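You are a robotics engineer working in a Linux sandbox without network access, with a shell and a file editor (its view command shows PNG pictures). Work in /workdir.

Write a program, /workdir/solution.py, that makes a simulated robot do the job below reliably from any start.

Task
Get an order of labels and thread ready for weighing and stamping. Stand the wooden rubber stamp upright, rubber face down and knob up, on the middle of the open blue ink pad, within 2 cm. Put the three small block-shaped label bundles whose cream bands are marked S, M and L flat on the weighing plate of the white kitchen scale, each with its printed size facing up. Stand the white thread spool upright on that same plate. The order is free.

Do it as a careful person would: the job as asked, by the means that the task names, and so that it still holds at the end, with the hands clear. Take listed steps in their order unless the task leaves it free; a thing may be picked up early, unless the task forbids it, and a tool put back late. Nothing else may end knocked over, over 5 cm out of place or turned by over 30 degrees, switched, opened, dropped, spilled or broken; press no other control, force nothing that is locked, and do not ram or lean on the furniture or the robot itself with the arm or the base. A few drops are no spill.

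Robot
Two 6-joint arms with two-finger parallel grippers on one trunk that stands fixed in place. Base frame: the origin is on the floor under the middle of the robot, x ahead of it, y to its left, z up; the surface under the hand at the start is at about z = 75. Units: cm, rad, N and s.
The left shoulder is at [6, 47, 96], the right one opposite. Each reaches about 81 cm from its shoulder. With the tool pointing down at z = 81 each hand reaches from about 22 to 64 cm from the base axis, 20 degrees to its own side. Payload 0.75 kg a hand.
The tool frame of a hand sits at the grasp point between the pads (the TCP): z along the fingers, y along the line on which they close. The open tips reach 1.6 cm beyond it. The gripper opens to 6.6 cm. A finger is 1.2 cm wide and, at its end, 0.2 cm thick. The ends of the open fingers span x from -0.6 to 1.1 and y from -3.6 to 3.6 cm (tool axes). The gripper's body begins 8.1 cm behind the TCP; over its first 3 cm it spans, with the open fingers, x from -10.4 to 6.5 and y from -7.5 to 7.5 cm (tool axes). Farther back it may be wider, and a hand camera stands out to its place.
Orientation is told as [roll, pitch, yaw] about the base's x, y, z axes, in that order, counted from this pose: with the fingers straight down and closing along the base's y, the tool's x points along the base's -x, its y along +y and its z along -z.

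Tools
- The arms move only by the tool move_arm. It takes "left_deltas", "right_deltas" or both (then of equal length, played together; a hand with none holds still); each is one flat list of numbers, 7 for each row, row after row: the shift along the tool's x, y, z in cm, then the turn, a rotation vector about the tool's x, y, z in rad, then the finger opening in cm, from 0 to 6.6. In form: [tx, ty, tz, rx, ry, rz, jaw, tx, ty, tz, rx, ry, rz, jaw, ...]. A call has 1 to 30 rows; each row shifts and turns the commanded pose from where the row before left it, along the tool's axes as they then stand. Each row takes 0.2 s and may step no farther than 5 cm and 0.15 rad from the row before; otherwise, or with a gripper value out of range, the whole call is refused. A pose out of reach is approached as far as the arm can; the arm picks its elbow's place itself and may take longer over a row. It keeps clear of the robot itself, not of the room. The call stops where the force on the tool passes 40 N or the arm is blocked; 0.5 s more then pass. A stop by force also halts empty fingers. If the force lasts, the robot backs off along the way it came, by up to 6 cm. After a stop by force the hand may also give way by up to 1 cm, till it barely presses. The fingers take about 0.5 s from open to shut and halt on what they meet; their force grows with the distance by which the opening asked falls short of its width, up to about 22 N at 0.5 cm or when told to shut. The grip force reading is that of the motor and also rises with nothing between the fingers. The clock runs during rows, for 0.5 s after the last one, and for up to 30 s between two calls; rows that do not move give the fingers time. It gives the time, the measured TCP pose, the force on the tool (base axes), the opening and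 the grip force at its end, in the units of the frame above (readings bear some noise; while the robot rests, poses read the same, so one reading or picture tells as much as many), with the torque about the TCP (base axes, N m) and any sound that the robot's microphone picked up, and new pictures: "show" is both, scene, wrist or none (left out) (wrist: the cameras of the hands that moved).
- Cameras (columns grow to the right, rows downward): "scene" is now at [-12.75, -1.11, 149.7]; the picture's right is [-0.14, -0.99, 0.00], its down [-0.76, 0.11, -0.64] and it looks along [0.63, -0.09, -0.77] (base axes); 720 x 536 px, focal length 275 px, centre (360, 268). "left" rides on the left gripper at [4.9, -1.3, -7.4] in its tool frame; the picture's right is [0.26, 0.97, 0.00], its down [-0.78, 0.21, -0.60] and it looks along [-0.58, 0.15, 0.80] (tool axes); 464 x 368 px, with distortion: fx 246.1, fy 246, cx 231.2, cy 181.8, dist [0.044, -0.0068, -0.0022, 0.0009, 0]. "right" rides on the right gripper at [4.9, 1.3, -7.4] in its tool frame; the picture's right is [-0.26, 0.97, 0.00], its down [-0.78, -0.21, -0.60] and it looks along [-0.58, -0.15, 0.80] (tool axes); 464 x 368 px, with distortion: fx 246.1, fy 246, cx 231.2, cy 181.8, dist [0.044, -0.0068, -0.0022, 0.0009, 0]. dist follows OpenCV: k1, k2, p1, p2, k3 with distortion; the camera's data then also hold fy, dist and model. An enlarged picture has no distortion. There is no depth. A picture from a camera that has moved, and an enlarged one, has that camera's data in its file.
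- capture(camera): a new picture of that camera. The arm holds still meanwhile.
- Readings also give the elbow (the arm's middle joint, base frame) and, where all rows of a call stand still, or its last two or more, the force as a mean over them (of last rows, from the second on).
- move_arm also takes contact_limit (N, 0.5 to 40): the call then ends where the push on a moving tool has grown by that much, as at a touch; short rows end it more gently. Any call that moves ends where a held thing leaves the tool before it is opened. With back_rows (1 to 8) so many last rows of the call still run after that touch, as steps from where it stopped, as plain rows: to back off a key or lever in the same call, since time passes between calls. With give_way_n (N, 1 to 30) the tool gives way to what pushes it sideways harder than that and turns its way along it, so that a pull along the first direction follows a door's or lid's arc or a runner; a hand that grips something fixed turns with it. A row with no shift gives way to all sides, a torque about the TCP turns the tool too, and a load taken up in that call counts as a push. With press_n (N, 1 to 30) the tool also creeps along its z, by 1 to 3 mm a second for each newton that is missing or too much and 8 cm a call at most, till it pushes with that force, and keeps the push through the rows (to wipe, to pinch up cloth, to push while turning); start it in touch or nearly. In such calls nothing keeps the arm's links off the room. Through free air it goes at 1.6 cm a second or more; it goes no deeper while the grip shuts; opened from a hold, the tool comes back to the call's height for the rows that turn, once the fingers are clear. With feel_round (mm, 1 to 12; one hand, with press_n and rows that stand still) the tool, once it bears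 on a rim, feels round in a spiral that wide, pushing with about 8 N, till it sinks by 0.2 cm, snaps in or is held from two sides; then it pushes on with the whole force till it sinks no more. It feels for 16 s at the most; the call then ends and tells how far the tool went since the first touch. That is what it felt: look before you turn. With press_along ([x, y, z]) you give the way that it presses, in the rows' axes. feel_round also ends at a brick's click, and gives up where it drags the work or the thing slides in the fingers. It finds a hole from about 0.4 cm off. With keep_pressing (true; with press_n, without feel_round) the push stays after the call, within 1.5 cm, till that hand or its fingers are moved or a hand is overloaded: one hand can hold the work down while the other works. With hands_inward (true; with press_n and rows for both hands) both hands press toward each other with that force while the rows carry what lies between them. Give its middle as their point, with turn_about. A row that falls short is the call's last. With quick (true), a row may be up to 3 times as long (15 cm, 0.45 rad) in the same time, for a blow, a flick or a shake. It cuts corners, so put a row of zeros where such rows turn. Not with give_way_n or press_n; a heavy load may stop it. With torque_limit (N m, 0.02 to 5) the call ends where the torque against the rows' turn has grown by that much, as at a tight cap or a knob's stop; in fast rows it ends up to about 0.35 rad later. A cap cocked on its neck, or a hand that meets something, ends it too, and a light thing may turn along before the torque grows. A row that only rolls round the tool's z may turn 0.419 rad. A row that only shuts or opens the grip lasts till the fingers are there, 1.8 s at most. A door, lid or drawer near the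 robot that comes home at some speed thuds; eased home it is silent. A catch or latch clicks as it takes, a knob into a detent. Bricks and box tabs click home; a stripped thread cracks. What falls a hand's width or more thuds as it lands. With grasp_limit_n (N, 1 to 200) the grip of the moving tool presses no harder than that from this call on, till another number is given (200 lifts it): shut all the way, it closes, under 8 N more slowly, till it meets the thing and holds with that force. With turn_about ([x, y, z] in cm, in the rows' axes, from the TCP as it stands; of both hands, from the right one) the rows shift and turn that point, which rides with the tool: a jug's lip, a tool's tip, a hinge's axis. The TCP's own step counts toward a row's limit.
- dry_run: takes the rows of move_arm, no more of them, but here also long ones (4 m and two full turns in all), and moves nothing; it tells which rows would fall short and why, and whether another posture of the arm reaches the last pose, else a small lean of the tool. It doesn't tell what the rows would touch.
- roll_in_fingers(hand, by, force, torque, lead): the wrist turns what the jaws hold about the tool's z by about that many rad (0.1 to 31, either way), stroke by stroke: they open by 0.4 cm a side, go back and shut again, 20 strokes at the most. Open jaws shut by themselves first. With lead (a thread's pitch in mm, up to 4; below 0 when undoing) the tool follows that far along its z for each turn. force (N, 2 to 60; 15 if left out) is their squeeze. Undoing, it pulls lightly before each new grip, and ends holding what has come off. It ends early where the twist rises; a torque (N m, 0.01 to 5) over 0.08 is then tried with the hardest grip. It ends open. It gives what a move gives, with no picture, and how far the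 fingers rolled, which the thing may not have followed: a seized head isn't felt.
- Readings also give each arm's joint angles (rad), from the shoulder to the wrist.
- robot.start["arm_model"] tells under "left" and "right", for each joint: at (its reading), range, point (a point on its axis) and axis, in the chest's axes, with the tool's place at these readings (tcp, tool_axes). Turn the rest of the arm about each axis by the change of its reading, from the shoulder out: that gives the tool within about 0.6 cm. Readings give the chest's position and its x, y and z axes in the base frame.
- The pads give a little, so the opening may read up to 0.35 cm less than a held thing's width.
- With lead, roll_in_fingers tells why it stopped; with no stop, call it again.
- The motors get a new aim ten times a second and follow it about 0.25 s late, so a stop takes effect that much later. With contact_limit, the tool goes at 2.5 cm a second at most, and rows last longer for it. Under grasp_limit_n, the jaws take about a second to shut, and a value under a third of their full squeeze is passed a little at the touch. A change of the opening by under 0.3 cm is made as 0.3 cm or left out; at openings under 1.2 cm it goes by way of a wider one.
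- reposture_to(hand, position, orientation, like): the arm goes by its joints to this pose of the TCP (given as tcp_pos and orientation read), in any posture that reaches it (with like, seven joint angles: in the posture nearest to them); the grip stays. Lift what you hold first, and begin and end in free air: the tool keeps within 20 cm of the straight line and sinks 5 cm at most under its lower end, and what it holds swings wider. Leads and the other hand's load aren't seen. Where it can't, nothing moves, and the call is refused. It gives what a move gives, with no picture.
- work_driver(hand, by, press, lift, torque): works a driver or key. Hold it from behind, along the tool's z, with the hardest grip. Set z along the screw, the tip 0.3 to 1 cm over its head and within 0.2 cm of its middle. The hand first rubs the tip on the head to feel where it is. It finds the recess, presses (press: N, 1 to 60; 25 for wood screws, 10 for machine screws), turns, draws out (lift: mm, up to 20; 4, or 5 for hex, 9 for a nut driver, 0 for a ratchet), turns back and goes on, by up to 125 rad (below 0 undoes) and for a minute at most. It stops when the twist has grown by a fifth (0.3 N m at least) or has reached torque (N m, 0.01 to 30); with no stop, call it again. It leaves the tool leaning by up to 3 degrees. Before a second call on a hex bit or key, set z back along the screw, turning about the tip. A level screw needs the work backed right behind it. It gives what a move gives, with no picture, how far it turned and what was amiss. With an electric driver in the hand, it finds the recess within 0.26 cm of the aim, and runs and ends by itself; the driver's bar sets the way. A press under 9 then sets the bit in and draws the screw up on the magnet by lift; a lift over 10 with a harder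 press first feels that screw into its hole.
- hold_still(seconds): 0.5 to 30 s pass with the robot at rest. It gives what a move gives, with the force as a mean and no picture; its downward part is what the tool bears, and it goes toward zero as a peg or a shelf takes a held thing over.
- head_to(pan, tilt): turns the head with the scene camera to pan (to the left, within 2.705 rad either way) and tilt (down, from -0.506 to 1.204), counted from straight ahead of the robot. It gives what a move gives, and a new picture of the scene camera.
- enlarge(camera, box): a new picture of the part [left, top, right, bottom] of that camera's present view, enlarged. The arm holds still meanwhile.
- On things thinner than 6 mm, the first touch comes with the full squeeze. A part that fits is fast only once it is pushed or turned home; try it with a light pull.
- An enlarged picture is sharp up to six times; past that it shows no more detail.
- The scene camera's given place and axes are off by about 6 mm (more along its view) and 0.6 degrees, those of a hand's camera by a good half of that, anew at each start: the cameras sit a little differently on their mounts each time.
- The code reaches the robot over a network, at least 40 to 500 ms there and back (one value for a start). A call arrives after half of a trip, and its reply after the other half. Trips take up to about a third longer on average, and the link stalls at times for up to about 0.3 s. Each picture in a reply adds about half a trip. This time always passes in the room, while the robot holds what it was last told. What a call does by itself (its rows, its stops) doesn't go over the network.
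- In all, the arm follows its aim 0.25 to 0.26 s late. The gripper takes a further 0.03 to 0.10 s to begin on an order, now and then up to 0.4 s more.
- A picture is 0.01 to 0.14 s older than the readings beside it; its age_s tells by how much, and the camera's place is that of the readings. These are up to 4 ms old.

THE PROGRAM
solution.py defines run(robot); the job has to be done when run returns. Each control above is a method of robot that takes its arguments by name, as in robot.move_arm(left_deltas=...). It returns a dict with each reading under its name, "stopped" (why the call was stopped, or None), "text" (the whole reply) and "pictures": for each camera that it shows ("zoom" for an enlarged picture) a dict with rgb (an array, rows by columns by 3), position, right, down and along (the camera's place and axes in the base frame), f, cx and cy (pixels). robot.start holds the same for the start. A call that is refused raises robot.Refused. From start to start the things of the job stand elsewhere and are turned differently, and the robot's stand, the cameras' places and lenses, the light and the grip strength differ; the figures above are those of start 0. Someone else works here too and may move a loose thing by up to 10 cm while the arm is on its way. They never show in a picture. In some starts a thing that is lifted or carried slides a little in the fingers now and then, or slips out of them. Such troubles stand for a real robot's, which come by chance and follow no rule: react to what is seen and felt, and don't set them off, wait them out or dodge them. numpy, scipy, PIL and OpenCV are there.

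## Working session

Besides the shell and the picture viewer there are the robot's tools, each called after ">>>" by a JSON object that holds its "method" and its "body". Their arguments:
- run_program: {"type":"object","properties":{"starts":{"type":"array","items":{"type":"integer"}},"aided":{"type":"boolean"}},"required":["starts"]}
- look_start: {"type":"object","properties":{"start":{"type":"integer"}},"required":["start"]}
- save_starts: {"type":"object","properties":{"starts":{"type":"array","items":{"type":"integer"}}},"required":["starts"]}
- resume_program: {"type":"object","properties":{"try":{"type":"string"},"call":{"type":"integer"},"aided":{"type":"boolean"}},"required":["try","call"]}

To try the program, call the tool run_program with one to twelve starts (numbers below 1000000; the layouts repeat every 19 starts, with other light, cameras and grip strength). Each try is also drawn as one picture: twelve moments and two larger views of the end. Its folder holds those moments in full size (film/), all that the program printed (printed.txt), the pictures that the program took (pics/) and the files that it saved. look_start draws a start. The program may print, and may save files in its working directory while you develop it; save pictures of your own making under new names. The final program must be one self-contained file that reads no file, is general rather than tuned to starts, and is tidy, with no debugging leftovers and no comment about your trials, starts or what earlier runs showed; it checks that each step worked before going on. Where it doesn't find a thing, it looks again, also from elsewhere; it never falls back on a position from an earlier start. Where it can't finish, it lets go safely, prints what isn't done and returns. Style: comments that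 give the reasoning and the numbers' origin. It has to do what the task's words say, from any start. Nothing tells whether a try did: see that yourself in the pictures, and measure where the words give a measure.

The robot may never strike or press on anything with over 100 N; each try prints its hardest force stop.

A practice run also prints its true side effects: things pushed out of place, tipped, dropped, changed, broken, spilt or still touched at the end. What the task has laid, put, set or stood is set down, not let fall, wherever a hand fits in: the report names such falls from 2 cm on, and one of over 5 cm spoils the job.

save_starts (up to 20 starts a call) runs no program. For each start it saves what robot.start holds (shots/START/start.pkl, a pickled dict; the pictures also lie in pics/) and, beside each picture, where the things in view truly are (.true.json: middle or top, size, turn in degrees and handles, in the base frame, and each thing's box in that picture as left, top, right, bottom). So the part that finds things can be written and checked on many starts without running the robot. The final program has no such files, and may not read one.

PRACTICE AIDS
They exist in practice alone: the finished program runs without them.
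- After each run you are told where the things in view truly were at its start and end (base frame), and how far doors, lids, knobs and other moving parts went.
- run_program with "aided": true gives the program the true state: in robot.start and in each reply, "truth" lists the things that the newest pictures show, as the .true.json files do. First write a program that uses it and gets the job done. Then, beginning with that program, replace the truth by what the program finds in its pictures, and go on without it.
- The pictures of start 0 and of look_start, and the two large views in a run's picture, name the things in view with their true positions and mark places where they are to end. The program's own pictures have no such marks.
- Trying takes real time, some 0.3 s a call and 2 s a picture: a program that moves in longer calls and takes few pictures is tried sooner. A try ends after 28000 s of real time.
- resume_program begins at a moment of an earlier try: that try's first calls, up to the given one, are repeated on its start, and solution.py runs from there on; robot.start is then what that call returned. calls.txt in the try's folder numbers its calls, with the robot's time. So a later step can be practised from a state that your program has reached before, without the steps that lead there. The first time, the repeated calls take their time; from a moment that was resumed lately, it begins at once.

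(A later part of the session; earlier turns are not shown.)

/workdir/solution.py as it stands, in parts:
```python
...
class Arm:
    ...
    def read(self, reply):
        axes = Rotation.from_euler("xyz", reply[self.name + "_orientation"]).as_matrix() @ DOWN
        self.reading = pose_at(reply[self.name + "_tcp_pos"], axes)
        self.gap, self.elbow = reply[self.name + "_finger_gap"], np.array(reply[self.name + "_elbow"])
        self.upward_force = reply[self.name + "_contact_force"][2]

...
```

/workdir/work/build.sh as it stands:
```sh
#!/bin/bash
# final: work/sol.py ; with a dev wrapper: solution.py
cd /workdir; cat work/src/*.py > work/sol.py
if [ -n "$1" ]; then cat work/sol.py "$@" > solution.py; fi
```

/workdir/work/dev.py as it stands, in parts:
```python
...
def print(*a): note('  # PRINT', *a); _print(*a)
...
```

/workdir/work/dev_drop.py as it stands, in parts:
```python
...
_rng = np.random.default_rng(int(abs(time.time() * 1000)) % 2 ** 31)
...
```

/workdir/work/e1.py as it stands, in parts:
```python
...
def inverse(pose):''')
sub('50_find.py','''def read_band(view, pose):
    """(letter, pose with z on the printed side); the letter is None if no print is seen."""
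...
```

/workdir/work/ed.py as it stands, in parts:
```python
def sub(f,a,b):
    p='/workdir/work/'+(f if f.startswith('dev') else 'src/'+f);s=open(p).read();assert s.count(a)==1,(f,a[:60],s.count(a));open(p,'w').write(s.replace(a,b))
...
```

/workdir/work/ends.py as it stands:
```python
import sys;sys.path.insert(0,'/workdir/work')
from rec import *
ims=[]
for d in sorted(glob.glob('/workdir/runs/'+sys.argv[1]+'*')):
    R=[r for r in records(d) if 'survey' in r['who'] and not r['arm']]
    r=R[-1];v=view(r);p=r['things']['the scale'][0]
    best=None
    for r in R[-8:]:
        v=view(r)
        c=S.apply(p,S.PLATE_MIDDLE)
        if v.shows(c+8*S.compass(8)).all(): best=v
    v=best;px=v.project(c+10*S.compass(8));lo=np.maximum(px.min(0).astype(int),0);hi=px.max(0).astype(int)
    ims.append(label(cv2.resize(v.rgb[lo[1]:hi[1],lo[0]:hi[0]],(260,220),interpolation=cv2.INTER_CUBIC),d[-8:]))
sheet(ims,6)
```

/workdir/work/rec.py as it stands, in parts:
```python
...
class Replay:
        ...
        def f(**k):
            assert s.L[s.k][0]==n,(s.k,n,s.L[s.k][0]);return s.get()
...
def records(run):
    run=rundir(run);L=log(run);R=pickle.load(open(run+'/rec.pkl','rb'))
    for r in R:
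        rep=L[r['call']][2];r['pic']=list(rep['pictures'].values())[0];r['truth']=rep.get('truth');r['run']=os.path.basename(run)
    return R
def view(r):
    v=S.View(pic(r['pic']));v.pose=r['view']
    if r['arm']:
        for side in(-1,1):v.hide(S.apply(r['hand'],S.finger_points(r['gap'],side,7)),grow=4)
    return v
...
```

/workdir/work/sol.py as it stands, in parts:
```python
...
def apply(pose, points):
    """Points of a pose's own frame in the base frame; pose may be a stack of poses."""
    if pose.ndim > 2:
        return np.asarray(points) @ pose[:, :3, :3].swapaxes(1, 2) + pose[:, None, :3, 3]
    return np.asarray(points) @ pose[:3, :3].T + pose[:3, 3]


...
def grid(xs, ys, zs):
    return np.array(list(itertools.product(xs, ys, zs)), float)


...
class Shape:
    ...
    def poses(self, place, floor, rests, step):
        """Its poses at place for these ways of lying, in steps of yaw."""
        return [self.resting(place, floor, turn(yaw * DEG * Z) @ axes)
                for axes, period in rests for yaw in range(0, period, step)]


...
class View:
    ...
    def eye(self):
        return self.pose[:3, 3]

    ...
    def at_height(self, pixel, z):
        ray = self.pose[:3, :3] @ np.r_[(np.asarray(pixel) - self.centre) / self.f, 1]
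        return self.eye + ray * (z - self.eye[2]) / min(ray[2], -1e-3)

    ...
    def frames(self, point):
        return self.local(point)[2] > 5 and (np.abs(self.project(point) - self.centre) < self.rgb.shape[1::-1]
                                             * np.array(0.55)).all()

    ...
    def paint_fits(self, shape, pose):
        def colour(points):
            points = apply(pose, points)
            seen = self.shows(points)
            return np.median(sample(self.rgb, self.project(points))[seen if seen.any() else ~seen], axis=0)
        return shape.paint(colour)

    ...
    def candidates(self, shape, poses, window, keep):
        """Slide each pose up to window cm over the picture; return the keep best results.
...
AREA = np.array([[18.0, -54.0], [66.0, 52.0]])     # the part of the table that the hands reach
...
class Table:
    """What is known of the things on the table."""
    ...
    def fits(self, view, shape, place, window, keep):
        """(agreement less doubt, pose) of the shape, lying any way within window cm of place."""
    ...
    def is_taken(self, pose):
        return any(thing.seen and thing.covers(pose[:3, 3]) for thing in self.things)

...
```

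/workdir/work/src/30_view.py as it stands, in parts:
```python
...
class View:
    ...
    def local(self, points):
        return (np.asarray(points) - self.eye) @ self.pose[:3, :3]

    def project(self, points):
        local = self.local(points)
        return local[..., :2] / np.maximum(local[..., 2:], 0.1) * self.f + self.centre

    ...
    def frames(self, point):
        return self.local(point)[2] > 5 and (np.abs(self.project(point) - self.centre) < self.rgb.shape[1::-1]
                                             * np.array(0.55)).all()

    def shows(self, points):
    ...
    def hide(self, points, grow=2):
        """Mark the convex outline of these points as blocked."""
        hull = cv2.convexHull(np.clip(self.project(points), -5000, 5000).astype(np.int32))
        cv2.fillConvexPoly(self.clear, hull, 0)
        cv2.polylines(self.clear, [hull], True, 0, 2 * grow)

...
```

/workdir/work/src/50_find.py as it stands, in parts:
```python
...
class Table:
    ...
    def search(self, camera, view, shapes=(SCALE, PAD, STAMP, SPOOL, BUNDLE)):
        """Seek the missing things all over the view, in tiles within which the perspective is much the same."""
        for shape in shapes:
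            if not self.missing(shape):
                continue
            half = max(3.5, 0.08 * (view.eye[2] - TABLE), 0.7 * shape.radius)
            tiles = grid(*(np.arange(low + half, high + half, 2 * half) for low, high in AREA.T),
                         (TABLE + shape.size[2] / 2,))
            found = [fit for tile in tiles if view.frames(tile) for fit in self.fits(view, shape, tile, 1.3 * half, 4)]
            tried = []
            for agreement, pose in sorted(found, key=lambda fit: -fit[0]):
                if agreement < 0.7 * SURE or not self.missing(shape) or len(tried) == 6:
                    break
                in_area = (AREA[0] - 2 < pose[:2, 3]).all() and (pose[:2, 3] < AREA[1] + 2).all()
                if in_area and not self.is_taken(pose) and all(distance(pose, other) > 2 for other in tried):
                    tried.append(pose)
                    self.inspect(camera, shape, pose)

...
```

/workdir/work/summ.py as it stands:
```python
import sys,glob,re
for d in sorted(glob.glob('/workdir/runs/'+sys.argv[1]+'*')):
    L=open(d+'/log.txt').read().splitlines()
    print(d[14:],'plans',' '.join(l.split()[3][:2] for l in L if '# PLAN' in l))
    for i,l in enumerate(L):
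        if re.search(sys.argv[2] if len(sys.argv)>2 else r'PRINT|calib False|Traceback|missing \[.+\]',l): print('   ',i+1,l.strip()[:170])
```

View /workdir/work/a.png

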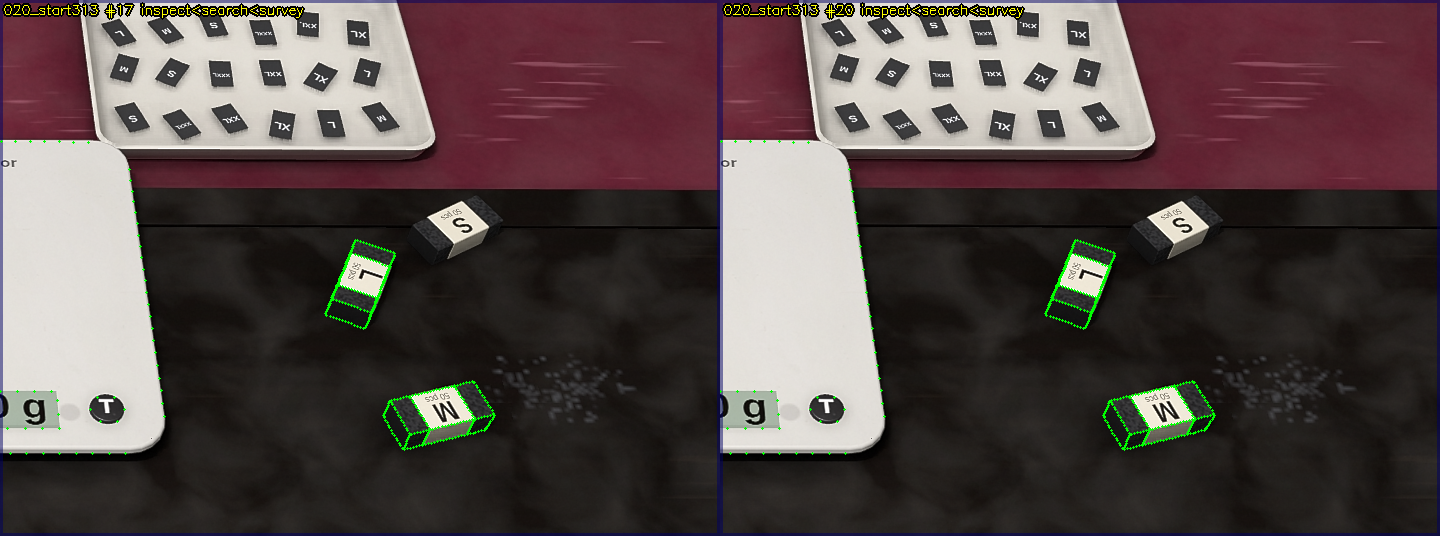

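```bash
cd /workdir; export OMP_NUM_THREADS=1; cat > work/x17.py <<'E'
import sys;sys.path.insert(0,'/workdir/work')
from rec import *
R={r['call']:r for r in records('020_start313')}
for c in (11,12,13,16,17,max(R)):
    print(c,{n:(None if p is None else np.round(p[:3,3],1).tolist(),s) for n,(p,s) in R[c]['things'].items() if 'bundle' in n})
T=S.Table()
for t in T.things:
    p,s=R[16]['things'][t.name];t.pose,t.seen=p,s
for c in (7,16):
    v=view(R[c]);shape=S.BUNDLE
    half=max(3.5,0.08*(v.eye[2]-75),0.7*shape.radius)
    tiles=S.grid(*(np.arange(low+half,high+half,2*half) for low,high in S.AREA.T),(75+shape.size[2]/2,))
    found=[fit for tile in tiles if v.frames(tile) for fit in T.fits(v,shape,tile,1.3*half,4)]
    for a,p in sorted(found,key=lambda f:-f[0])[:16]:print(c,'%.2f'%a,p[:3,3],T.is_taken(p))
for c in (11,17):
    v=view(R[c]);print(c,v.at_height([360,268],75.68))
E
python3 work/x17.py; sed -n 60,110p runs/020_start313/log.txt | cut -c1-170
```

```text
11 {'bundle S': (None, False), 'bundle M': (None, False), 'bundle L': (None, False)}
12 {'bundle S': (None, False), 'bundle M': (None, False), 'bundle L': ([50.3, -30.2, 75.7], True)}
13 {'bundle S': (None, False), 'bundle M': ([41.3, -32.6, 75.7], True), 'bundle L': ([50.3, -30.2, 75.7], True)}
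16 {'bundle S': (None, False), 'bundle M': ([41.3, -32.6, 75.7], True), 'bundle L': ([50.3, -30.2, 75.7], True)}
17 {'bundle S': (None, False), 'bundle M': ([41.3, -32.6, 75.7], True), 'bundle L': ([50.3, -30.2, 75.7], True)}
208 {'bundle S': ([47.3, -13.4, 77.5], np.True_), 'bundle M': ([53.6, -13.5, 77.5], np.True_), 'bundle L': ([49.5, -5.5, 77.5], np.True_)}
7 0.67 [72.   30.44 77.4 ] False
7 0.60 [ 49.96 -29.97  77.4 ] False
7 0.60 [ 49.92 -30.15  77.4 ] False
7 0.60 [ 49.91 -30.15  77.4 ] False
7 0.60 [ 49.91 -30.14  77.4 ] False
7 0.59 [ 49.97 -29.95  77.4 ] False
7 0.59 [ 49.97 -29.95  77.4 ] False
7 0.59 [ 49.96 -29.95  77.4 ] False
7 0.59 [ 49.89 -30.16  77.4 ] False
7 0.59 [ 49.89 -30.16  77.4 ] False
7 0.59 [ 49.89 -30.16  77.4 ] False
7 0.59 [ 49.89 -30.16  77.4 ] False
7 0.56 [ 41.27 -32.61  75.68] True
7 0.56 [ 41.27 -32.61  75.68] True
7 0.55 [ 41.26 -32.6   75.68] True
7 0.55 [ 41.26 -32.6   75.68] True
16 0.68 [ 41.28 -32.61  75.68] True
16 0.68 [ 41.28 -32.61  75.68] True
16 0.68 [ 41.28 -32.61  75.68] True
16 0.66 [ 50.28 -30.25  75.68] True
16 0.66 [ 50.28 -30.25  75.68] True
16 0.65 [ 50.28 -30.25  75.68] True
16 0.65 [ 49.95 -30.05  77.4 ] False
16 0.65 [ 49.95 -30.05  77.4 ] False
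16 0.65 [ 50.28 -30.25  75.68] True
16 0.62 [ 49.93 -30.12  77.4 ] False
16 0.62 [ 49.93 -30.12  77.4 ] False
16 0.48 [ 69.75 -17.94  75.68] False
16 0.44 [39.78 -9.28 77.48] False
16 0.44 [38.69 -9.14 77.92] False
16 0.43 [38.7  -9.14 77.92] False
16 0.41 [39.79 -9.97 77.48] False
11 [ 51.43 -30.39  75.68]
17 [ 51.43 -30.39  75.68]
40 84s l views<survey n4 p [46.5  38.22 88.14] F [14. -3. -0.] gap 5.0 0.1 
41 85s l look n1 p [46.31 38.41 88.04] F [17. -4. -1.] gap 5.0 0.1 
42 87s l settle<park n1 p [45.95 38.49 89.13] F [-3.  1. -9.] gap 5.0 0.1 
43 89s l park<views n6 p [ 29.13  46.72 101.  ] F [12. -1.  4.] gap 5.0 0.0 
44 92s r calibrate<views n11 p [ 41.64 -17.46  90.36] F [-13. -12.  -2.] gap 5.0 0.0 
45 93s r calibrate n1 p [ 41.71 -17.32  90.34] F [-14. -11.  -2.] gap 5.0 0.2 
  # calib True the scale right offset [ 0.2   0.17 -0.08] tilt [ 0.09  1.44 -2.3 ] mount [-0.12  0.02  0.17]
46 97s r views<survey n5 p [25.78 -5.97 88.39] F [ -9. -19.  -1.] gap 5.0 0.0 
47 98s r look n1 p [25.74 -5.87 88.41] F [ -9. -20.  -1.] gap 5.0 0.1 
48 enlarge right close_up<inspect<search
  # close bundle ['0.54 [28.5  7.1 77.4] yaw 161 up [-1. -0.  0.]']
49 enlarge right close_up<inspect<search
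  # close bundle ['0.58 [28.52  7.21 77.4 ] yaw 161 up [-1. -0.  0.]']
50 enlarge right close_up<inspect<search
  # close bundle ['0.56 [28.49  7.12 76.12] yaw 74 up [ 0.  1. -0.]']
51 103s r views<survey n5 p [ 25.86 -21.96  88.33] F [ 9. 12. -3.] gap 5.0 0.0 
52 104s r look n1 p [ 25.92 -22.18  88.3 ] F [ 9. 13. -3.] gap 5.0 0.0 
53 109s r views<survey n6 p [ 25.43 -38.97  88.67] F [12.  6. -2.] gap 5.0 0.0 
54 110s r look n1 p [ 25.42 -39.11  88.67] F [11.  6. -2.] gap 5.0 0.0 
55 enlarge right close_up<inspect<search
  # close bundle ['0.46 [ 27.52 -34.27  75.68] yaw 91 up [ 0. -0.  1.]']
56 enlarge right close_up<inspect<search
  # close bundle ['0.49 [ 40.97 -32.89  75.68] yaw 106 up [-0. -0.  1.]']
57 115s r views<survey n9 p [ 41.11 -11.54  89.12] F [-11. -14.  -1.] gap 5.0 0.2 
58 116s r look n1 p [ 41.2  -11.44  89.17] F [-11. -13.  -1.] gap 5.0 0.0 
59 enlarge right close_up<inspect<search
  # close bundle ['0.26 [ 62.03 -23.65  75.68] yaw 110 up [-0. -0.  1.]']
60 enlarge right close_up<inspect<search
  # close bundle ['0.32 [40.4  -9.57 77.48] yaw 90 up [-0.  0.  1.]']
61 122s r views<survey n4 p [ 43.75 -23.48  91.05] F [-16. -10.  -2.] gap 5.0 0.1 
62 123s r look n1 p [ 43.75 -23.53  91.1 ] F [-15. -10.  -1.] gap 5.0 0.2 
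63 enlarge right close_up<inspect<search
  # close bundle ['0.66 [ 54.2  -36.32  75.68] yaw 119 up [-0. -0.  1.]']
64 128s r park<park_all n9 p [ 27.87 -47.15 100.  ] F [11.  1.  3.] gap 5.0 0.1 
  # SURVEY missing [] cpu 62
  # PLAN bundle S right e 2.5 lean 0 w (2.24, 2.24) from [ 54.2  -36.32  75.68] yaw 119 up [-0. -0.  1.] to [ 47.09 -13.61  77.48] yaw 90 up [0. 0. 1.] the scale
65 133s r settle<approach n20 p [ 53.49 -36.7   90.23] F [-18.  -5.  -2.] gap 4.69 0.1 
66 134s r look n1 p [ 53.58 -36.68  90.26] F [-18.  -5.  -2.] gap 4.69 0.0 
  # locate bundle 0.66 d [ 0.1  -0.25 -0.04] ang 0.2
  # align [ 0.1  -0.25 -0.04] local [-0.1   0.25  0.04]
67 137s r settle<approach n8 p [ 54.36 -36.24  79.84] F [3. 1. 6.] gap 4.69 0.1 
68 138s r settle<approach n1 p [ 53.89 -36.31  79.34] F [6. 2. 4.] gap 4.69 0.0 
69 139s r look n1 p [ 53.87 -36.32  79.3 ] F [4. 1. 4.] gap 4.69 0.1 
  # locate bundle 0.65 d [-0.06  0.17 -0.11] ang 0.1
  # align [-0.06  0.17 -0.11] local [-0.05  0.08  0.15]
70 140s r reach_down<move n3 p [ 53.92 -36.33  77.  ] F [6. 1. 6.] gap 4.69 0.1 
71 143s r set_jaw<take n2 p [ 53.85 -36.38  76.9 ] F [-2. -1.  7.] gap 1.94 12.9 
72 144s r wind_up<move n1 p [ 53.83 -36.31  76.93] F [20.  4. -7.] gap 1.94 13.1 
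73 145s r carry<deliver n4 p [ 53.56 -36.37  79.88] F [-3. -1. -9.] gap 1.94 13.4 
74 147s r carry<deliver n4 p [ 52.79 -32.74  80.26] F [ 8.  2. -5.] gap 1.94 13.5 
75 148s r carry<deliver n4 p [ 51.76 -28.71  80.61] F [-10.  -5.  -3.] gap 1.94 13.4 
```

```bash
cd /workdir; export OMP_NUM_THREADS=1; cat > work/x17.py <<'E'
import sys;sys.path.insert(0,'/workdir/work')
from rec import *
R={r['call']:r for r in records('020_start313')}
T=S.Table()
for t in T.things:
    p,s=R[16]['things'][t.name];t.pose,t.seen=p,s
v=view(R[16]);shape=S.BUNDLE
half=max(3.5,0.08*(v.eye[2]-75),0.7*shape.radius)
tiles=S.grid(*(np.arange(low+half,high+half,2*half) for low,high in S.AREA.T),(75+shape.size[2]/2,))
for tile in tiles:
  if np.hypot(tile[0]-54.2,tile[1]+36.3)<12:
    print(tile,v.frames(tile))
    for pose in v.candidates(shape,shape.poses(tile,75,shape.rests,10),1.3*half,8):print('  c',pose[:3,3],np.round(pose[2,:3]),v.paint_fits(shape,pose))
    for a,p in T.fits(v,shape,tile,1.3*half,4):print('  f %.2f'%a,p[:3,3])
E
python3 work/x17.py
```

```text
[ 47.32 -36.41  75.68] False
  c [ 50.31 -30.23  75.68] [0. 0. 1.] True
  c [ 49.84 -30.03  77.4 ] [-1.  0.  0.] True
  c [ 49.99 -30.05  77.4 ] [-1.  0.  0.] True
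  c [ 54.23 -36.18  75.68] [0. 0. 1.] True
  c [ 49.84 -30.14  77.4 ] [-1.  0.  0.] True
  c [ 41.23 -32.63  75.68] [0. 0. 1.] True
  c [ 41.23 -32.63  75.68] [0. 0. 1.] True
  c [ 50.31 -30.23  75.68] [0. 0. 1.] True
  f 0.66 [ 50.28 -30.25  75.68]
  f 0.62 [ 49.93 -30.12  77.4 ]
  f 0.65 [ 49.95 -30.05  77.4 ]
  f 0.67 [ 54.26 -36.23  75.68]
[ 59.05 -36.41  75.68] False
  c [ 49.83 -30.09  77.4 ] [-1.  0.  0.] True
  c [ 49.97 -30.01  77.4 ] [-1.  0.  0.] True
  c [ 54.29 -36.18  75.68] [0. 0. 1.] True
  c [ 50.21 -30.23  75.68] [0. 0. 1.] True
  c [ 49.83 -30.2   77.4 ] [-1.  0.  0.] True
  c [ 51.36 -30.66  75.68] [0. 0. 1.] True
  c [ 49.97 -29.9   77.4 ] [-1.  0.  0.] True
  c [ 52.37 -31.39  75.68] [0. 0. 1.] False
  f 0.62 [ 49.93 -30.12  77.4 ]
  f 0.65 [ 49.95 -30.05  77.4 ]
  f 0.67 [ 54.26 -36.23  75.68]
  f 0.66 [ 50.28 -30.25  75.68]
```

```bash
cd /workdir; export OMP_NUM_THREADS=1; cat > /tmp/e.py <<'E'
import sys;sys.path.insert(0,'/workdir/work')
from ed import sub
sub('30_view.py','''        return self.local(point)[2] > 5 and (np.abs(self.project(point) - self.centre) < self.rgb.shape[1::-1]
                                             * np.array(0.55)).all()
''','''        """Whether the point is in the picture, or just beyond its border."""
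        return self.local(point)[2] > 5 and (np.abs(self.project(point) / self.rgb.shape[1::-1] - 0.5) < 0.55).all()
''')
sub('50_find.py','''                continue
            half = max(''','''                continue
            for thing in self.things:
                if thing.seen and thing.shape.grips:   # or it would draw the guesses away from its neighbours
                    view.hide(apply(thing.pose, thing.shape.hull))
            half = max(''')
E
cat work/ed.py; python3 /tmp/e.py; work/build.sh work/dev.py; cat > work/x17.py <<'E'
import sys;sys.path.insert(0,'/workdir/work')
from rec import *
R={r['call']:r for r in records('020_start313')}
class Cam:pass
for c in (7,16,19):
    T=S.Table()
    for t in T.things:
        p,s=R[16]['things'][t.name];t.pose,t.seen=p,s
    T.inspect=lambda cam,shape,pose:print(c,'inspect',pose[:3,3])
    T.search(None,view(R[c]))
E
python3 work/x17.py
```

```text
def sub(f,a,b):
    p='/workdir/work/'+(f if f.startswith('dev') else 'src/'+f);s=open(p).read();assert s.count(a)==1,(f,a[:60],s.count(a));open(p,'w').write(s.replace(a,b))
def between(f,a,b,new):
    p='/workdir/work/src/'+f;s=open(p).read();assert s.count(a)==1,(f,a,s.count(a));i=s.index(a);j=s.index(b,i+1) if b else len(s);open(p,'w').write(s[:i]+new+s[j:])
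7 inspect [ 54.25 -36.22  75.68]
7 inspect [ 62.39 -32.41  75.68]
7 inspect [39.78 -9.41 77.48]
7 inspect [ 62.34 -28.71  75.68]
16 inspect [ 54.26 -36.23  75.68]
16 inspect [39.79 -9.97 77.48]
16 inspect [ 48.52 -30.24  77.4 ]
19 inspect [66.69 28.29 76.12]
19 inspect [ 62.4  -32.34  75.68]
19 inspect [39.79 -9.01 77.48]
19 inspect [ 66.77 -33.53  77.4 ]
```

```bash
cd /workdir; cat > work/dev_cfg.py <<'E'
MODES = ['drop', 'tip', 'tip']
NAMES = list(_rng.choice(['the stamp', 'the spool', 'bundle S', 'bundle M', 'bundle L'], 2, replace=False))
E
work/build.sh work/dev.py work/dev_drop.py work/dev_cfg.py; python3 -c "import ast;ast.parse(open('solution.py').read())"
```

```text
(no output)
```

>>> {"method": "run_program", "body": {"starts": [210,211,212,213,214,215,216,217,218,219], "aided": true}}

```text
start 210: the program ran to its end; ended at 345 s after 234 calls; force stops 0; side effects: none; picture: runs/021_start210/film.png
truly, at the start (base frame, cm): rubber stamp middle [49.9, 3.7, 78.9], turned 0.0 degrees; ink pad middle [42.1, 20.6, 75.6], turned -5.0 degrees; label bundle middle [40.6, -28.9, 75.7], turned -113.0 degrees; kitchen scale pan top [50.8, -10.0, 76.8], turned -90.0 degrees; label bundle middle [35.0, -23.4, 75.7], turned -97.0 degrees; label bundle middle [52.7, -35.7, 75.7], turned 71.0 degrees; thread spool middle [51.8, 9.3, 77.1], turned 3.0 degrees; kitchen scale tare button middle [40.4, -15.5, 76.9], slid to -0.0 (shut 0.0, open 0.2); size label middle [63.2, -31.5, 74.9], turned 0.0 degrees; size label middle [63.1, -28.5, 74.9], turned -16.0 degrees; kitchen scale middle [49.0, -10.0, 75.9], turned -90.0 degrees; size label middle [63.8, -34.5, 74.9], turned 20.0 degrees; size label middle [63.6, -25.4, 74.9],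 turned 21.0 degrees; size label middle [63.1, -22.4, 74.9], turned 26.0 degrees; size label middle [63.7, -19.5, 74.9], turned 19.0 degrees; size label middle [67.2, -31.5, 74.9], turned -34.0 degrees
truly, at the end (base frame, cm): rubber stamp middle [42.0, 20.7, 80.0], turned -12.0 degrees; ink pad middle [42.1, 20.6, 75.6], turned -5.0 degrees; label bundle middle [49.1, -13.9, 77.5], turned -31.0 degrees; kitchen scale pan top [50.8, -10.1, 76.8], turned -90.0 degrees; label bundle middle [55.1, -14.3, 77.5], turned -91.0 degrees; label bundle middle [47.1, -5.8, 77.5], turned 89.0 degrees; thread spool middle [53.0, -6.4, 78.9], turned -41.0 degrees; kitchen scale tare button middle [40.4, -15.5, 76.9], slid to -0.0 (shut 0.0, open 0.2)
truly, parts that move: kitchen scale tare button slides from 0 (shut) to 2 (open) mm: -0 at the start, -0 to -0 on the way, -0 at the end
trouble: bundle S is not where it was
trouble: forced slip
trouble: forced slip
done

start 211: the program ran to its end; ended at 392 s after 212 calls; force stops 0; side effects: none; picture: runs/021_start211/film.png
truly, at the start (base frame, cm): rubber stamp middle [35.2, 15.1, 78.9], turned 0.0 degrees; ink pad middle [47.1, 8.9, 75.6], turned -54.0 degrees; label bundle middle [50.0, -24.5, 75.7], turned -145.0 degrees; kitchen scale pan top [45.8, -10.0, 76.8], turned -90.0 degrees; label bundle middle [31.3, -31.2, 75.7], turned -64.0 degrees; label bundle middle [41.2, -35.0, 75.7], turned 172.0 degrees; thread spool middle [29.0, 2.8, 77.1], turned -15.0 degrees; kitchen scale middle [44.0, -10.0, 75.9], turned -90.0 degrees; kitchen scale tare button middle [35.4, -15.5, 76.9], slid to -0.0 (shut 0.0, open 0.2); size label middle [58.2, -31.5, 74.9], turned 0.0 degrees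; size label middle [58.1, -28.5, 74.9], turned -16.0 degrees; size label middle [58.8, -34.5, 74.9], turned 20.0 degrees; size label middle [58.6, -25.4, 74.9], turned 21.0 degrees; size label middle [58.1, -22.5, 74.9], turned 26.0 degrees; size label middle [58.7, -19.5, 74.9], turned 19.0 degrees; size label middle [62.2, -31.5, 74.9], turned -34.0 degrees
truly, at the end (base frame, cm): rubber stamp middle [47.4, 8.7, 80.0], turned -46.0 degrees; ink pad middle [47.1, 8.9, 75.6], turned -54.0 degrees; label bundle middle [41.8, -14.0, 77.5], turned -90.0 degrees; kitchen scale pan top [45.8, -10.0, 76.8], turned -90.0 degrees; label bundle middle [42.0, -5.8, 77.5], turned -90.0 degrees; label bundle middle [48.1, -13.7, 77.5], turned -165.0 degrees; thread spool middle [49.6, -8.0, 78.9], turned -38.0 degrees; kitchen scale tare button middle [35.4, -15.5, 76.9], slid to -0.0 (shut 0.0, open 0.2); size label middle [58.8, -34.5, 74.9], turned 20.0 degrees; size label middle [58.1, -28.5, 74.9], turned -16.0 degrees
truly, parts that move: kitchen scale tare button slides from 0 (shut) to 2 (open) mm: -0 at the start, -0 to -0 on the way, -0 at the end
trouble: forced slip
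trouble: forced slip
done

start 212: the program ran to its end; ended at 296 s after 189 calls; force stops 0; side effects: none; picture: runs/021_start212/film.png
truly, at the start (base frame, cm): rubber stamp middle [43.8, 16.8, 78.9], turned 0.0 degrees; ink pad middle [45.0, 39.9, 75.6], turned -65.0 degrees; label bundle middle [33.3, -18.9, 75.7], turned 101.0 degrees; kitchen scale pan top [45.8, 0.0, 76.8], turned -90.0 degrees; label bundle middle [40.2, -16.6, 75.7], turned -149.0 degrees; label bundle middle [44.6, -22.4, 75.7], turned -151.0 degrees; thread spool middle [31.5, 11.8, 77.1], turned -167.0 degrees; kitchen scale tare button middle [35.4, -5.5, 76.9], slid to -0.0 (shut 0.0, open 0.2); kitchen scale middle [44.0, 0.0, 75.9], turned -90.0 degrees; size label middle [58.1, -12.4, 74.9], turned 26.0 degrees; size label middle [58.7, -9.5, 74.9], turned 19.0 degrees; size label middle [58.6, -15.4, 74.9], turned 21.0 degrees; size label middle [58.1, -18.5, 74.9], turned -16.0 degrees; size label middle [58.2, -21.5, 74.9], turned 0.0 degrees; size label middle [58.8, -24.5, 74.9], turned 20.0 degrees; size label middle [62.6, -12.4, 74.9], turned -32.0 degrees
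truly, at the end (base frame, cm): rubber stamp middle [45.0, 40.3, 80.0], turned -55.0 degrees; ink pad middle [45.0, 39.9, 75.6], turned -65.0 degrees; label bundle middle [41.8, -3.9, 77.5], turned 90.0 degrees; kitchen scale pan top [45.8, 0.0, 76.8], turned -90.0 degrees; label bundle middle [47.8, -4.2, 77.5], turned -150.0 degrees; label bundle middle [41.9, 2.3, 77.5], turned -90.0 degrees; thread spool middle [47.8, 3.5, 78.9], turned 179.0 degrees; pen middle [63.7, 43.0, 75.3], turned 14.0 degrees
truly, parts that move: kitchen scale tare button slides from 0 (shut) to 2 (open) mm: -0 at the start, -0 to -0 on the way, -0 at the end
trouble: forced slip
trouble: forced slip
done

start 213: the program ran to its end; ended at 426 s after 232 calls; force stops 0; side effects: none; picture: runs/021_start213/film.png
truly, at the start (base frame, cm): rubber stamp middle [40.0, 19.3, 78.9], turned 0.0 degrees; ink pad middle [48.4, 38.4, 75.6], turned -174.0 degrees; label bundle middle [54.2, -23.7, 75.7], turned -30.0 degrees; kitchen scale pan top [50.8, 0.0, 76.8], turned -90.0 degrees; label bundle middle [43.6, -17.1, 75.7], turned 80.0 degrees; label bundle middle [37.2, -29.8, 75.7], turned -135.0 degrees; thread spool middle [47.2, 29.0, 77.1], turned -163.0 degrees; kitchen scale tare button middle [40.4, -5.5, 76.9], slid to -0.0 (shut 0.0, open 0.2); kitchen scale middle [49.0, 0.0, 75.9], turned -90.0 degrees; size label middle [63.1, -12.4, 74.9], turned 26.0 degrees; size label middle [63.1, -18.5, 74.9], turned -16.0 degrees; size label middle [63.6, -15.4, 74.9], turned 21.0 degrees; size label middle [63.7, -9.5, 74.9], turned 19.0 degrees; notebook middle [68.5, 32.3, 75.4], turned -158.0 degrees; size label middle [63.2, -21.5, 74.9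], turned 0.0 degrees; size label middle [63.8, -24.5, 74.9], turned 20.0 degrees
truly, at the end (base frame, cm): rubber stamp middle [48.7, 38.3, 80.0], turned 8.0 degrees; ink pad middle [48.4, 38.4, 75.6], turned -174.0 degrees; label bundle middle [46.4, -3.7, 77.5], turned -90.0 degrees; kitchen scale pan top [50.8, 0.0, 76.8], turned -90.0 degrees; label bundle middle [52.9, -4.0, 77.5], turned 45.0 degrees; label bundle middle [46.6, 4.4, 77.5], turned 91.0 degrees; thread spool middle [52.8, 4.1, 78.9], turned -158.0 degrees
truly, parts that move: kitchen scale tare button slides from 0 (shut) to 2 (open) mm: -0 at the start, -0 to -0 on the way, -0 at the end
trouble: bundle S is not where it was
trouble: forced slip
trouble: forced slip
done

start 214: the program ran to its end; ended at 355 s after 215 calls; force stops 0; side effects: label bundle was let fall 4 cm into its place; picture: runs/021_start214/film.png
truly, at the start (base frame, cm): rubber stamp middle [41.5, 17.0, 78.9], turned 0.0 degrees; ink pad middle [47.6, 32.7, 75.6], turned 18.0 degrees; label bundle middle [38.9, -22.0, 75.7], turned 21.0 degrees; kitchen scale pan top [50.8, -5.0, 76.8], turned -90.0 degrees; label bundle middle [50.8, -29.8, 75.7], turned -113.0 degrees; label bundle middle [41.9, -31.8, 75.7], turned 153.0 degrees; thread spool middle [38.2, 25.6, 77.1], turned -92.0 degrees; kitchen scale tare button middle [40.4, -10.5, 76.9], slid to -0.0 (shut 0.0, open 0.2); kitchen scale middle [49.0, -5.0, 75.9], turned -90.0 degrees; size label middle [63.1, -17.5, 74.9], turned 26.0 degrees; size label middle [63.7, -14.5, 74.9], turned 19.0 degrees; size label middle [63.6, -20.4, 74.9], turned 21.0 degrees; size label middle [63.1, -23.5, 74.9], turned -16.0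 degrees; size label middle [63.2, -26.5, 74.9], turned 0.0 degrees
truly, at the end (base frame, cm): rubber stamp middle [47.8, 32.7, 80.0], turned 6.0 degrees; ink pad middle [47.6, 32.7, 75.6], turned 18.0 degrees; label bundle middle [47.6, -7.2, 77.5], turned 89.0 degrees; kitchen scale pan top [50.9, -5.0, 76.8], turned -90.0 degrees; label bundle middle [52.6, -9.0, 77.5], turned -165.0 degrees; label bundle middle [47.4, -1.1, 77.5], turned 89.0 degrees; thread spool middle [53.0, -1.5, 78.9], turned -165.0 degrees
truly, parts that move: kitchen scale tare button slides from 0 (shut) to 2 (open) mm: -0 at the start, -0 to -0 on the way, -0 at the end
trouble: forced slip
trouble: forced slip
done

start 215: the program ran to its end; ended at 324 s after 216 calls; force stops 0; side effects: none; picture: runs/021_start215/film.png
truly, at the start (base frame, cm): rubber stamp middle [49.7, 26.9, 78.9], turned 0.0 degrees; ink pad middle [35.2, 25.1, 75.6], turned -177.0 degrees; label bundle middle [44.3, -15.7, 75.7], turned 10.0 degrees; kitchen scale pan top [45.8, 0.0, 76.8], turned -90.0 degrees; label bundle middle [31.8, -25.9, 75.7], turned 120.0 degrees; label bundle middle [42.4, -34.9, 75.7], turned -103.0 degrees; thread spool middle [38.5, 15.8, 77.1], turned 76.0 degrees; kitchen scale middle [44.0, 0.0, 75.9], turned -90.0 degrees; size label middle [58.2, -21.5, 74.9], turned 0.0 degrees; size label middle [58.1, -18.5, 74.9], turned -16.0 degrees; size label middle [58.8, -24.5, 74.9], turned 20.0 degrees; size label middle [58.6, -15.4, 74.9], turned 21.0 degrees; size label middle [58.1, -12.5, 74.9], turned 26.0 degrees; size label middle [62.2, -21.5, 74.9], turned -34.0 degrees; size label middle [62.7, -24.5, 74.9], turned -21.0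 degrees; size label middle [62.6, -18.6, 74.9], turned 1.0 degrees
truly, at the end (base frame, cm): rubber stamp middle [35.3, 24.9, 80.0], turned 2.0 degrees; ink pad middle [35.2, 25.1, 75.6], turned -177.0 degrees; label bundle middle [42.1, -3.9, 77.5], turned 89.0 degrees; kitchen scale pan top [45.8, 0.0, 76.8], turned -90.0 degrees; label bundle middle [47.6, -3.6, 77.5], turned 30.0 degrees; label bundle middle [41.7, 3.8, 77.5], turned -91.0 degrees; thread spool middle [47.6, 3.7, 78.9], turned 17.0 degrees; pen middle [63.7, 43.0, 75.3], turned 14.0 degrees
truly, parts that move: kitchen scale tare button slides from 0 (shut) to 2 (open) mm: -0 at the start, -0 to -0 on the way, -0 at the end
trouble: forced slip
trouble: the left arm stopped: stopped in row 3 (left hand): the held thing left the tool; the commanded pose is now the measured one
done

start 216: the program ran to its end; ended at 300 s after 202 calls; force stops 0; side effects: none; picture: runs/021_start216/film.png
truly, at the start (base frame, cm): rubber stamp middle [50.1, 13.8, 78.9], turned 0.0 degrees; ink pad middle [48.5, 29.5, 75.6], turned -99.0 degrees; label bundle middle [35.4, -30.7, 75.7], turned 130.0 degrees; kitchen scale pan top [45.8, -10.0, 76.8], turned -90.0 degrees; label bundle middle [29.9, -26.8, 75.7], turned 90.0 degrees; label bundle middle [46.9, -42.1, 75.7], turned 158.0 degrees; thread spool middle [28.8, -3.9, 77.1], turned 167.0 degrees; kitchen scale middle [44.0, -10.0, 75.9], turned -90.0 degrees; kitchen scale tare button middle [35.4, -15.5, 76.9], slid to -0.0 (shut 0.0, open 0.2); size label middle [58.1, -22.5, 74.9], turned 26.0 degrees; size label middle [58.6, -25.4, 74.9], turned 21.0 degrees; size label middle [58.7, -19.5, 74.9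], turned 19.0 degrees; size label middle [58.1, -28.5, 74.9], turned -16.0 degrees; size label middle [58.2, -31.5, 74.9], turned 0.0 degrees; size label middle [58.8, -34.5, 74.9], turned 20.0 degrees; notebook middle [63.5, 22.3, 75.4], turned -158.0 degrees
truly, at the end (base frame, cm): rubber stamp middle [48.3, 29.5, 80.0], turned 73.0 degrees; ink pad middle [48.5, 29.5, 75.6], turned -99.0 degrees; label bundle middle [41.9, -13.8, 77.5], turned 90.0 degrees; kitchen scale pan top [45.8, -10.0, 76.8], turned -90.0 degrees; label bundle middle [41.3, -6.0, 77.5], turned 90.0 degrees; label bundle middle [47.7, -14.0, 77.5], turned -165.0 degrees; thread spool middle [46.2, -5.3, 78.9], turned 168.0 degrees; kitchen scale tare button middle [35.3, -15.5, 76.9], slid to -0.0 (shut 0.0, open 0.2); size label middle [58.8, -34.5, 74.9], turned 20.0 degrees; size label middle [58.2, -31.5, 74.9], turned 0.0 degrees; pink rag middle [57.0, 70.7, 75.2], its own corners [[53.3, 75.8, 75.0], [52.9, 65.6, 75.1], [56.8, 63.6, 75.4], [63.6, 75.8, 75.4]], 75% lying open
truly, parts that move: kitchen scale tare button slides from 0 (shut) to 2 (open) mm: -0 at the start, -0 to -0 on the way, -0 at the end
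trouble: forced slip
trouble: bundle M is not where it was
trouble: forced slip
done

start 217: the program ran to its end; ended at 354 s after 239 calls; force stops 0; side effects: none; picture: runs/021_start217/film.png
truly, at the start (base frame, cm): rubber stamp middle [37.3, 15.6, 78.9], turned 0.0 degrees; ink pad middle [35.5, 29.0, 75.6], turned 160.0 degrees; label bundle middle [44.2, -29.6, 75.7], turned 155.0 degrees; kitchen scale pan top [40.8, -10.0, 76.8], turned -90.0 degrees; label bundle middle [27.2, -29.1, 75.7], turned -11.0 degrees; label bundle middle [27.9, -35.1, 75.7], turned -126.0 degrees; thread spool middle [24.5, 20.5, 77.1], turned 163.0 degrees; size label middle [53.2, -31.5, 74.9], turned 0.0 degrees; size label middle [53.1, -28.5, 74.9], turned -16.0 degrees; size label middle [53.8, -34.5, 74.9], turned 20.0 degrees; size label middle [53.6, -25.4, 74.9], turned 21.0 degrees; size label middle [53.1, -22.5, 74.9], turned 26.0 degrees; size label middle [57.2, -31.5, 74.9], turned -34.0 degrees; size label middle [57.6, -28.6, 74.9], turned 1.0 degrees; size label middle [57.7, -34.5, 74.9], turned -21.0 degrees; sorting tray middle [57.5, -27.0, 75.3], turned -90.0 degrees
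truly, at the end (base frame, cm): rubber stamp middle [35.7, 28.8, 80.0], turned -7.0 degrees; ink pad middle [35.5, 29.0, 75.6], turned 160.0 degrees; label bundle middle [36.6, -5.8, 77.5], turned 90.0 degrees; kitchen scale pan top [40.8, -10.0, 76.8], turned -90.0 degrees; label bundle middle [38.8, -14.1, 77.5], turned 0.0 degrees; label bundle middle [45.2, -11.6, 77.5], turned -120.0 degrees; thread spool middle [41.0, -5.9, 78.9], turned 28.0 degrees; size label middle [53.8, -34.5, 74.9], turned 20.0 degrees; size label middle [53.2, -31.5, 74.9], turned 0.0 degrees; kitchen scale tare button middle [30.4, -15.5, 76.9], slid to -0.0 (shut 0.0, open 0.2); size label middle [53.1, -28.5, 74.9], turned -16.0 degrees; size label middle [57.7, -34.5, 74.9], turned -21.0 degrees; pen middle [58.7, 33.0, 75.3], turned 14.0 degrees; size label middle [57.2, -31.5, 74.9], turned -34.0 degrees; size label middle [53.6, -25.4, 74.9], turned 21.0 degrees; pink rag middle [52.0, 70.7, 75.2], its own corners [[48.3, 75.8, 75.0], [47.9, 65.6, 75.1], [51.8, 63.6, 75.4], [58.6, 75.8, 75.4]], 75% lying open
truly, parts that move: kitchen scale tare button slides from 0 (shut) to 2 (open) mm: -0 at the start, -0 to -0 on the way, -0 at the end
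trouble: bundle S is not where it was
trouble: forced slip
trouble: forced slip
done

start 218: the program ran to its end; ended at 390 s after 247 calls; force stops 0; side effects: none; picture: runs/021_start218/film.png
truly, at the start (base frame, cm): rubber stamp middle [52.7, 8.2, 78.9], turned 0.0 degrees; ink pad middle [47.7, 20.5, 75.6], turned -34.0 degrees; label bundle middle [54.0, -36.7, 75.7], turned 119.0 degrees; kitchen scale pan top [50.8, -10.0, 76.8], turned -90.0 degrees; label bundle middle [41.0, -33.1, 75.7], turned 106.0 degrees; label bundle middle [50.0, -30.7, 75.7], turned 154.0 degrees; thread spool middle [42.5, 2.4, 77.1], turned 172.0 degrees; kitchen scale tare button middle [40.4, -15.5, 76.9], slid to -0.0 (shut 0.0, open 0.2); kitchen scale middle [49.0, -10.0, 75.9], turned -90.0 degrees; size label middle [63.1, -28.5, 74.9], turned -16.0 degrees; size label middle [63.2, -31.5, 74.9], turned 0.0 degrees; size label middle [63.6, -25.4, 74.9], turned 21.0 degrees; size label middle [63.8, -34.5, 74.9], turned 20.0 degrees; size label middle [63.1, -22.5, 74.9], turned 26.0 degrees; size label middle [63.7, -19.5, 74.9], turned 19.0 degrees; size label middle [67.2, -31.5, 74.9], turned -34.0 degrees
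truly, at the end (base frame, cm): rubber stamp middle [47.6, 23.2, 80.0], turned -29.0 degrees; ink pad middle [48.3, 23.4, 75.6], turned -27.0 degrees; label bundle middle [47.0, -13.8, 77.5], turned 90.0 degrees; kitchen scale pan top [50.8, -10.0, 76.8], turned -90.0 degrees; label bundle middle [52.6, -14.5, 77.5], turned 30.0 degrees; label bundle middle [48.9, -6.0, 77.5], turned -150.0 degrees; thread spool middle [55.7, -5.7, 78.9], turned 96.0 degrees; kitchen scale tare button middle [40.4, -15.5, 76.9], slid to -0.0 (shut 0.0, open 0.2); size label middle [63.8, -34.5, 74.9], turned 20.0 degrees; size label middle [63.2, -31.5, 74.9], turned 0.0 degrees
truly, parts that move: kitchen scale tare button slides from 0 (shut) to 2 (open) mm: -0 at the start, -0 to -0 on the way, -0 at the end
trouble: forced slip
trouble: the left arm stopped: stopped in row 2 (left hand): the held thing left the tool; the commanded pose is now the measured one
trouble: forced slip
done

start 219: the program ran to its end; ended at 350 s after 185 calls; force stops 0; side effects: none; picture: runs/021_start219/film.png
truly, at the start (base frame, cm): rubber stamp middle [50.2, 20.8, 78.9], turned 0.0 degrees; ink pad middle [32.6, 19.7, 75.6], turned 21.0 degrees; label bundle middle [45.4, -20.0, 75.7], turned -97.0 degrees; kitchen scale pan top [45.8, -5.0, 76.8], turned -90.0 degrees; label bundle middle [36.4, -24.3, 75.7], turned -27.0 degrees; label bundle middle [28.3, -27.9, 75.7], turned -143.0 degrees; thread spool middle [30.8, 10.7, 77.1], turned -102.0 degrees; kitchen scale tare button middle [35.4, -10.5, 76.9], slid to -0.0 (shut 0.0, open 0.2); kitchen scale middle [44.0, -5.0, 75.9], turned -90.0 degrees; pink rag middle [57.0, 75.7, 75.2], its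 own corners [[53.3, 80.8, 75.0], [52.9, 70.6, 75.1], [56.8, 68.6, 75.4], [63.6, 80.8, 75.4]], 75% lying open; size label middle [58.1, -17.5, 74.9], turned 26.0 degrees; size label middle [58.7, -14.5, 74.9], turned 19.0 degrees; size label middle [58.6, -20.4, 74.9], turned 21.0 degrees; size label middle [58.1, -23.5, 74.9], turned -16.0 degrees; size label middle [58.2, -26.5, 74.9], turned 0.0 degrees; size label middle [58.8, -29.5, 74.9], turned 20.0 degrees
truly, at the end (base frame, cm): rubber stamp middle [32.8, 19.3, 80.0], turned 5.0 degrees; ink pad middle [32.6, 19.7, 75.6], turned 21.0 degrees; label bundle middle [41.7, -9.1, 77.5], turned -90.0 degrees; kitchen scale pan top [45.8, -5.0, 76.8], turned -90.0 degrees; label bundle middle [47.7, -8.8, 77.5], turned 30.0 degrees; label bundle middle [41.8, -1.1, 77.5], turned 89.0 degrees; thread spool middle [50.3, -2.5, 78.9], turned -131.0 degrees; pen middle [63.7, 38.0, 75.3], turned 14.0 degrees; kitchen scale tare button middle [35.4, -10.5, 76.9], slid to -0.0 (shut 0.0, open 0.2)
truly, parts that move: kitchen scale tare button slides from 0 (shut) to 2 (open) mm: -0 at the start, -0 to -0 on the way, -0 at the end
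trouble: forced slip
trouble: forced slip
done
```

```bash
cd /workdir; export OMP_NUM_THREADS=1; python3 work/summ.py 021_start218 'PRINT|PLAN|close pad|calib|stopped'; python3 work/summ.py 021_start215 'PRINT|PLAN|stopped'; python3 work/ends.py 021
```

```text
021_start218 plans S M L st st st sp sp
    7 6 enlarge scene close_up<w<calibrate
    11 # close pad ['0.86 [46.18 20.87 75.58] yaw 146 up [0. 0. 1.]']
    23 # PLAN bundle S right e 2.0 lean 0 w (2.24, 2.24) from [ 52.56 -36.24  75.68] yaw 119 up [-0. -0.  1.] to [ 45.34 -13.62  77.48] yaw 90 up [-0.  0.  1.] the scale
    24 14 28s r calibrate<move n12 p [ 42.18 -14.99  88.06] F [-14. -13.  -2.] gap 5.01 0.1
    25 15 28s r calibrate n1 p [ 42.23 -14.83  88.02] F [-15. -14.  -2.] gap 5.01 0.0
    26 # calib True the scale right offset [-1.35  0.1   0.07] tilt [-0.45  1.82 -2.22] mount [ 0.12  0.03 -0.57]
    63 # PLAN bundle M right e 4.5 lean 12 w (2.24, 2.24) from [ 39.65 -32.72  75.68] yaw 106 up [ 0. -0.  1.] to [ 51.34 -13.6   77.48] yaw 30 up [-0.  0.  1.] the scale
    84 # PRINT SABOTAGE drop bundle M leg 5 of 6 [ 51.38 -13.67  79.19] yaw 30 up [ 0. -0.  1.]
    91 # PRINT trouble: forced slip
    99 # PLAN bundle L right e 4.3 lean 12 w (2.24, 2.24) from [ 48.6  -30.24  75.68] yaw 154 up [-0. -0.  1.] to [47.31 -5.61 77.48] yaw -150 up [-0.  0.  1.] the scale
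    140 # PLAN the stamp left e 3.0 lean 18 w (3.2, 3.2) from [51.25  8.59 78.9 ] yaw -178 up [-0.  0.  1.] to [46.18 20.87 79.85] yaw 156 up [0. 0. 1.] the ink pad
    141 102 161s l calibrate<move n16 p [38.89  4.11 90.37] F [-13.  17.  -3.] gap 5.01 0.1
    142 103 162s l calibrate n1 p [38.96  4.02 90.36] F [-13.  18.  -3.] gap 5.01 0.0
    143 # calib True the scale left offset [-1.15  0.82  0.39] tilt [0.45 3.07 0.59] mount [-0.14  0.07  0.03]
    161 # close pad ['0.72 [46.47 23.14 75.58] yaw 153 up [0. 0. 1.]']
    162 117 184s l carry<_sab n2 p [47.69 22.19 84.48] F [-7.  4. -1.] gap 0.0 23.6 stopped in row 2 (left hand): the held thing left the tool; the commanded pose is now the meas
    167 # PRINT trouble: the left arm stopped: stopped in row 2 (left hand): the held thing left the tool; the commanded pose is now the measured one
    183 # PLAN the stamp left e 12.2 lean 42 w (3.2, 3.2) from [47.   19.31 77.54] yaw 154 up [-0.   1.   0.3] to [46.47 23.14 79.85] yaw 143 up [0. 0. 1.] the ink pad
    222 # PLAN the stamp left e 0.0 lean 0 w (3.2, 3.2) from [46.41 25.09 79.91] yaw 153 up [0. 0. 1.] to [46.47 23.14 79.85] yaw 153 up [0. 0. 1.] the ink pad
    255 # PLAN the spool right e 7.3 lean 24 w (1.9, 2.8) from [41.09  2.77 77.12] yaw -0 up [0. 0. 1.] to [53.31 -5.59 78.92] yaw -45 up [-0.  0.  1.] the scale
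    272 # PRINT SABOTAGE drop the spool leg 3 of 4 [53.01 -5.81 78.92] yaw -45 up [-0. -0.  1.]
    292 # PRINT trouble: forced slip
    300 # PLAN the spool right e 10.5 lean 30 w (1.9, 2.8) from [41.32  2.83 77.13] yaw -1 up [0. 0. 1.] to [53.31 -5.59 78.92] yaw -75 up [-0.  0.  1.] the scale
    337 # PRINT done
021_start215 plans S M M L st st sp
    27 # PLAN bundle S right e 2.3 lean 12 w (2.24, 2.24) from [ 44.13 -15.9   75.68] yaw 9 up [ 0. -0.  1.] to [41.57 -4.26 77.48] yaw 90 up [ 0. -0.  1.] the scale
    71 # PLAN bundle M right e 7.5 lean 18 w (2.24, 2.24) from [ 31.64 -26.08  75.68] yaw 120 up [-0. -0.  1.] to [47.57 -4.27 77.48] yaw 30 up [ 0. -0.  1.] the scale
    89 # PRINT SABOTAGE drop bundle M leg 3 of 7 [ 43.24 -15.26  77.56] yaw 70 up [0. 0. 1.]
    96 # PRINT trouble: forced slip
    104 # PLAN bundle M right e 5.2 lean 18 w (2.24, 2.24) from [ 43.2  -15.13  75.68] yaw 69 up [ 0. -0.  1.] to [47.57 -4.27 77.48] yaw 30 up [ 0. -0.  1.] the scale
    137 # PLAN bundle L right e 8.1 lean 24 w (2.24, 2.24) from [ 42.26 -35.08  75.68] yaw 77 up [-0. -0.  1.] to [41.57  3.74 77.48] yaw 90 up [ 0. -0.  1.] the scale
    182 # PLAN the stamp left e 0.0 lean 0 w (3.2, 3.2) from [49.49 26.52 78.9 ] yaw -178 up [-0.  0.  1.] to [35.04 24.72 79.85] yaw -177 up [-0.  0.  1.] the ink pad
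    201 146 230s l _sab<deliver n3 p [46.88 26.43 84.46] F [-9.  5. -1.] gap 0.0 26.1 stopped in row 3 (left hand): the held thing left the tool; the commanded pose is now the me
    206 # PRINT trouble: the left arm stopped: stopped in row 3 (left hand): the held thing left the tool; the commanded pose is now the measured one
    214 # PLAN the stamp left e 0.0 lean 0 w (3.2, 3.2) from [46.74 25.91 78.9 ] yaw -173 up [-0.  0.  1.] to [35.04 24.72 79.85] yaw -177 up [-0.  0.  1.] the ink pad
    250 # PLAN the spool left e 4.9 lean 18 w (1.9, 2.8) from [38.34 15.48 77.12] yaw 0 up [ 0. -0.  1.] to [47.57  3.73 78.92] yaw -60 up [ 0. -0.  1.] the scale
    294 # PRINT done
```

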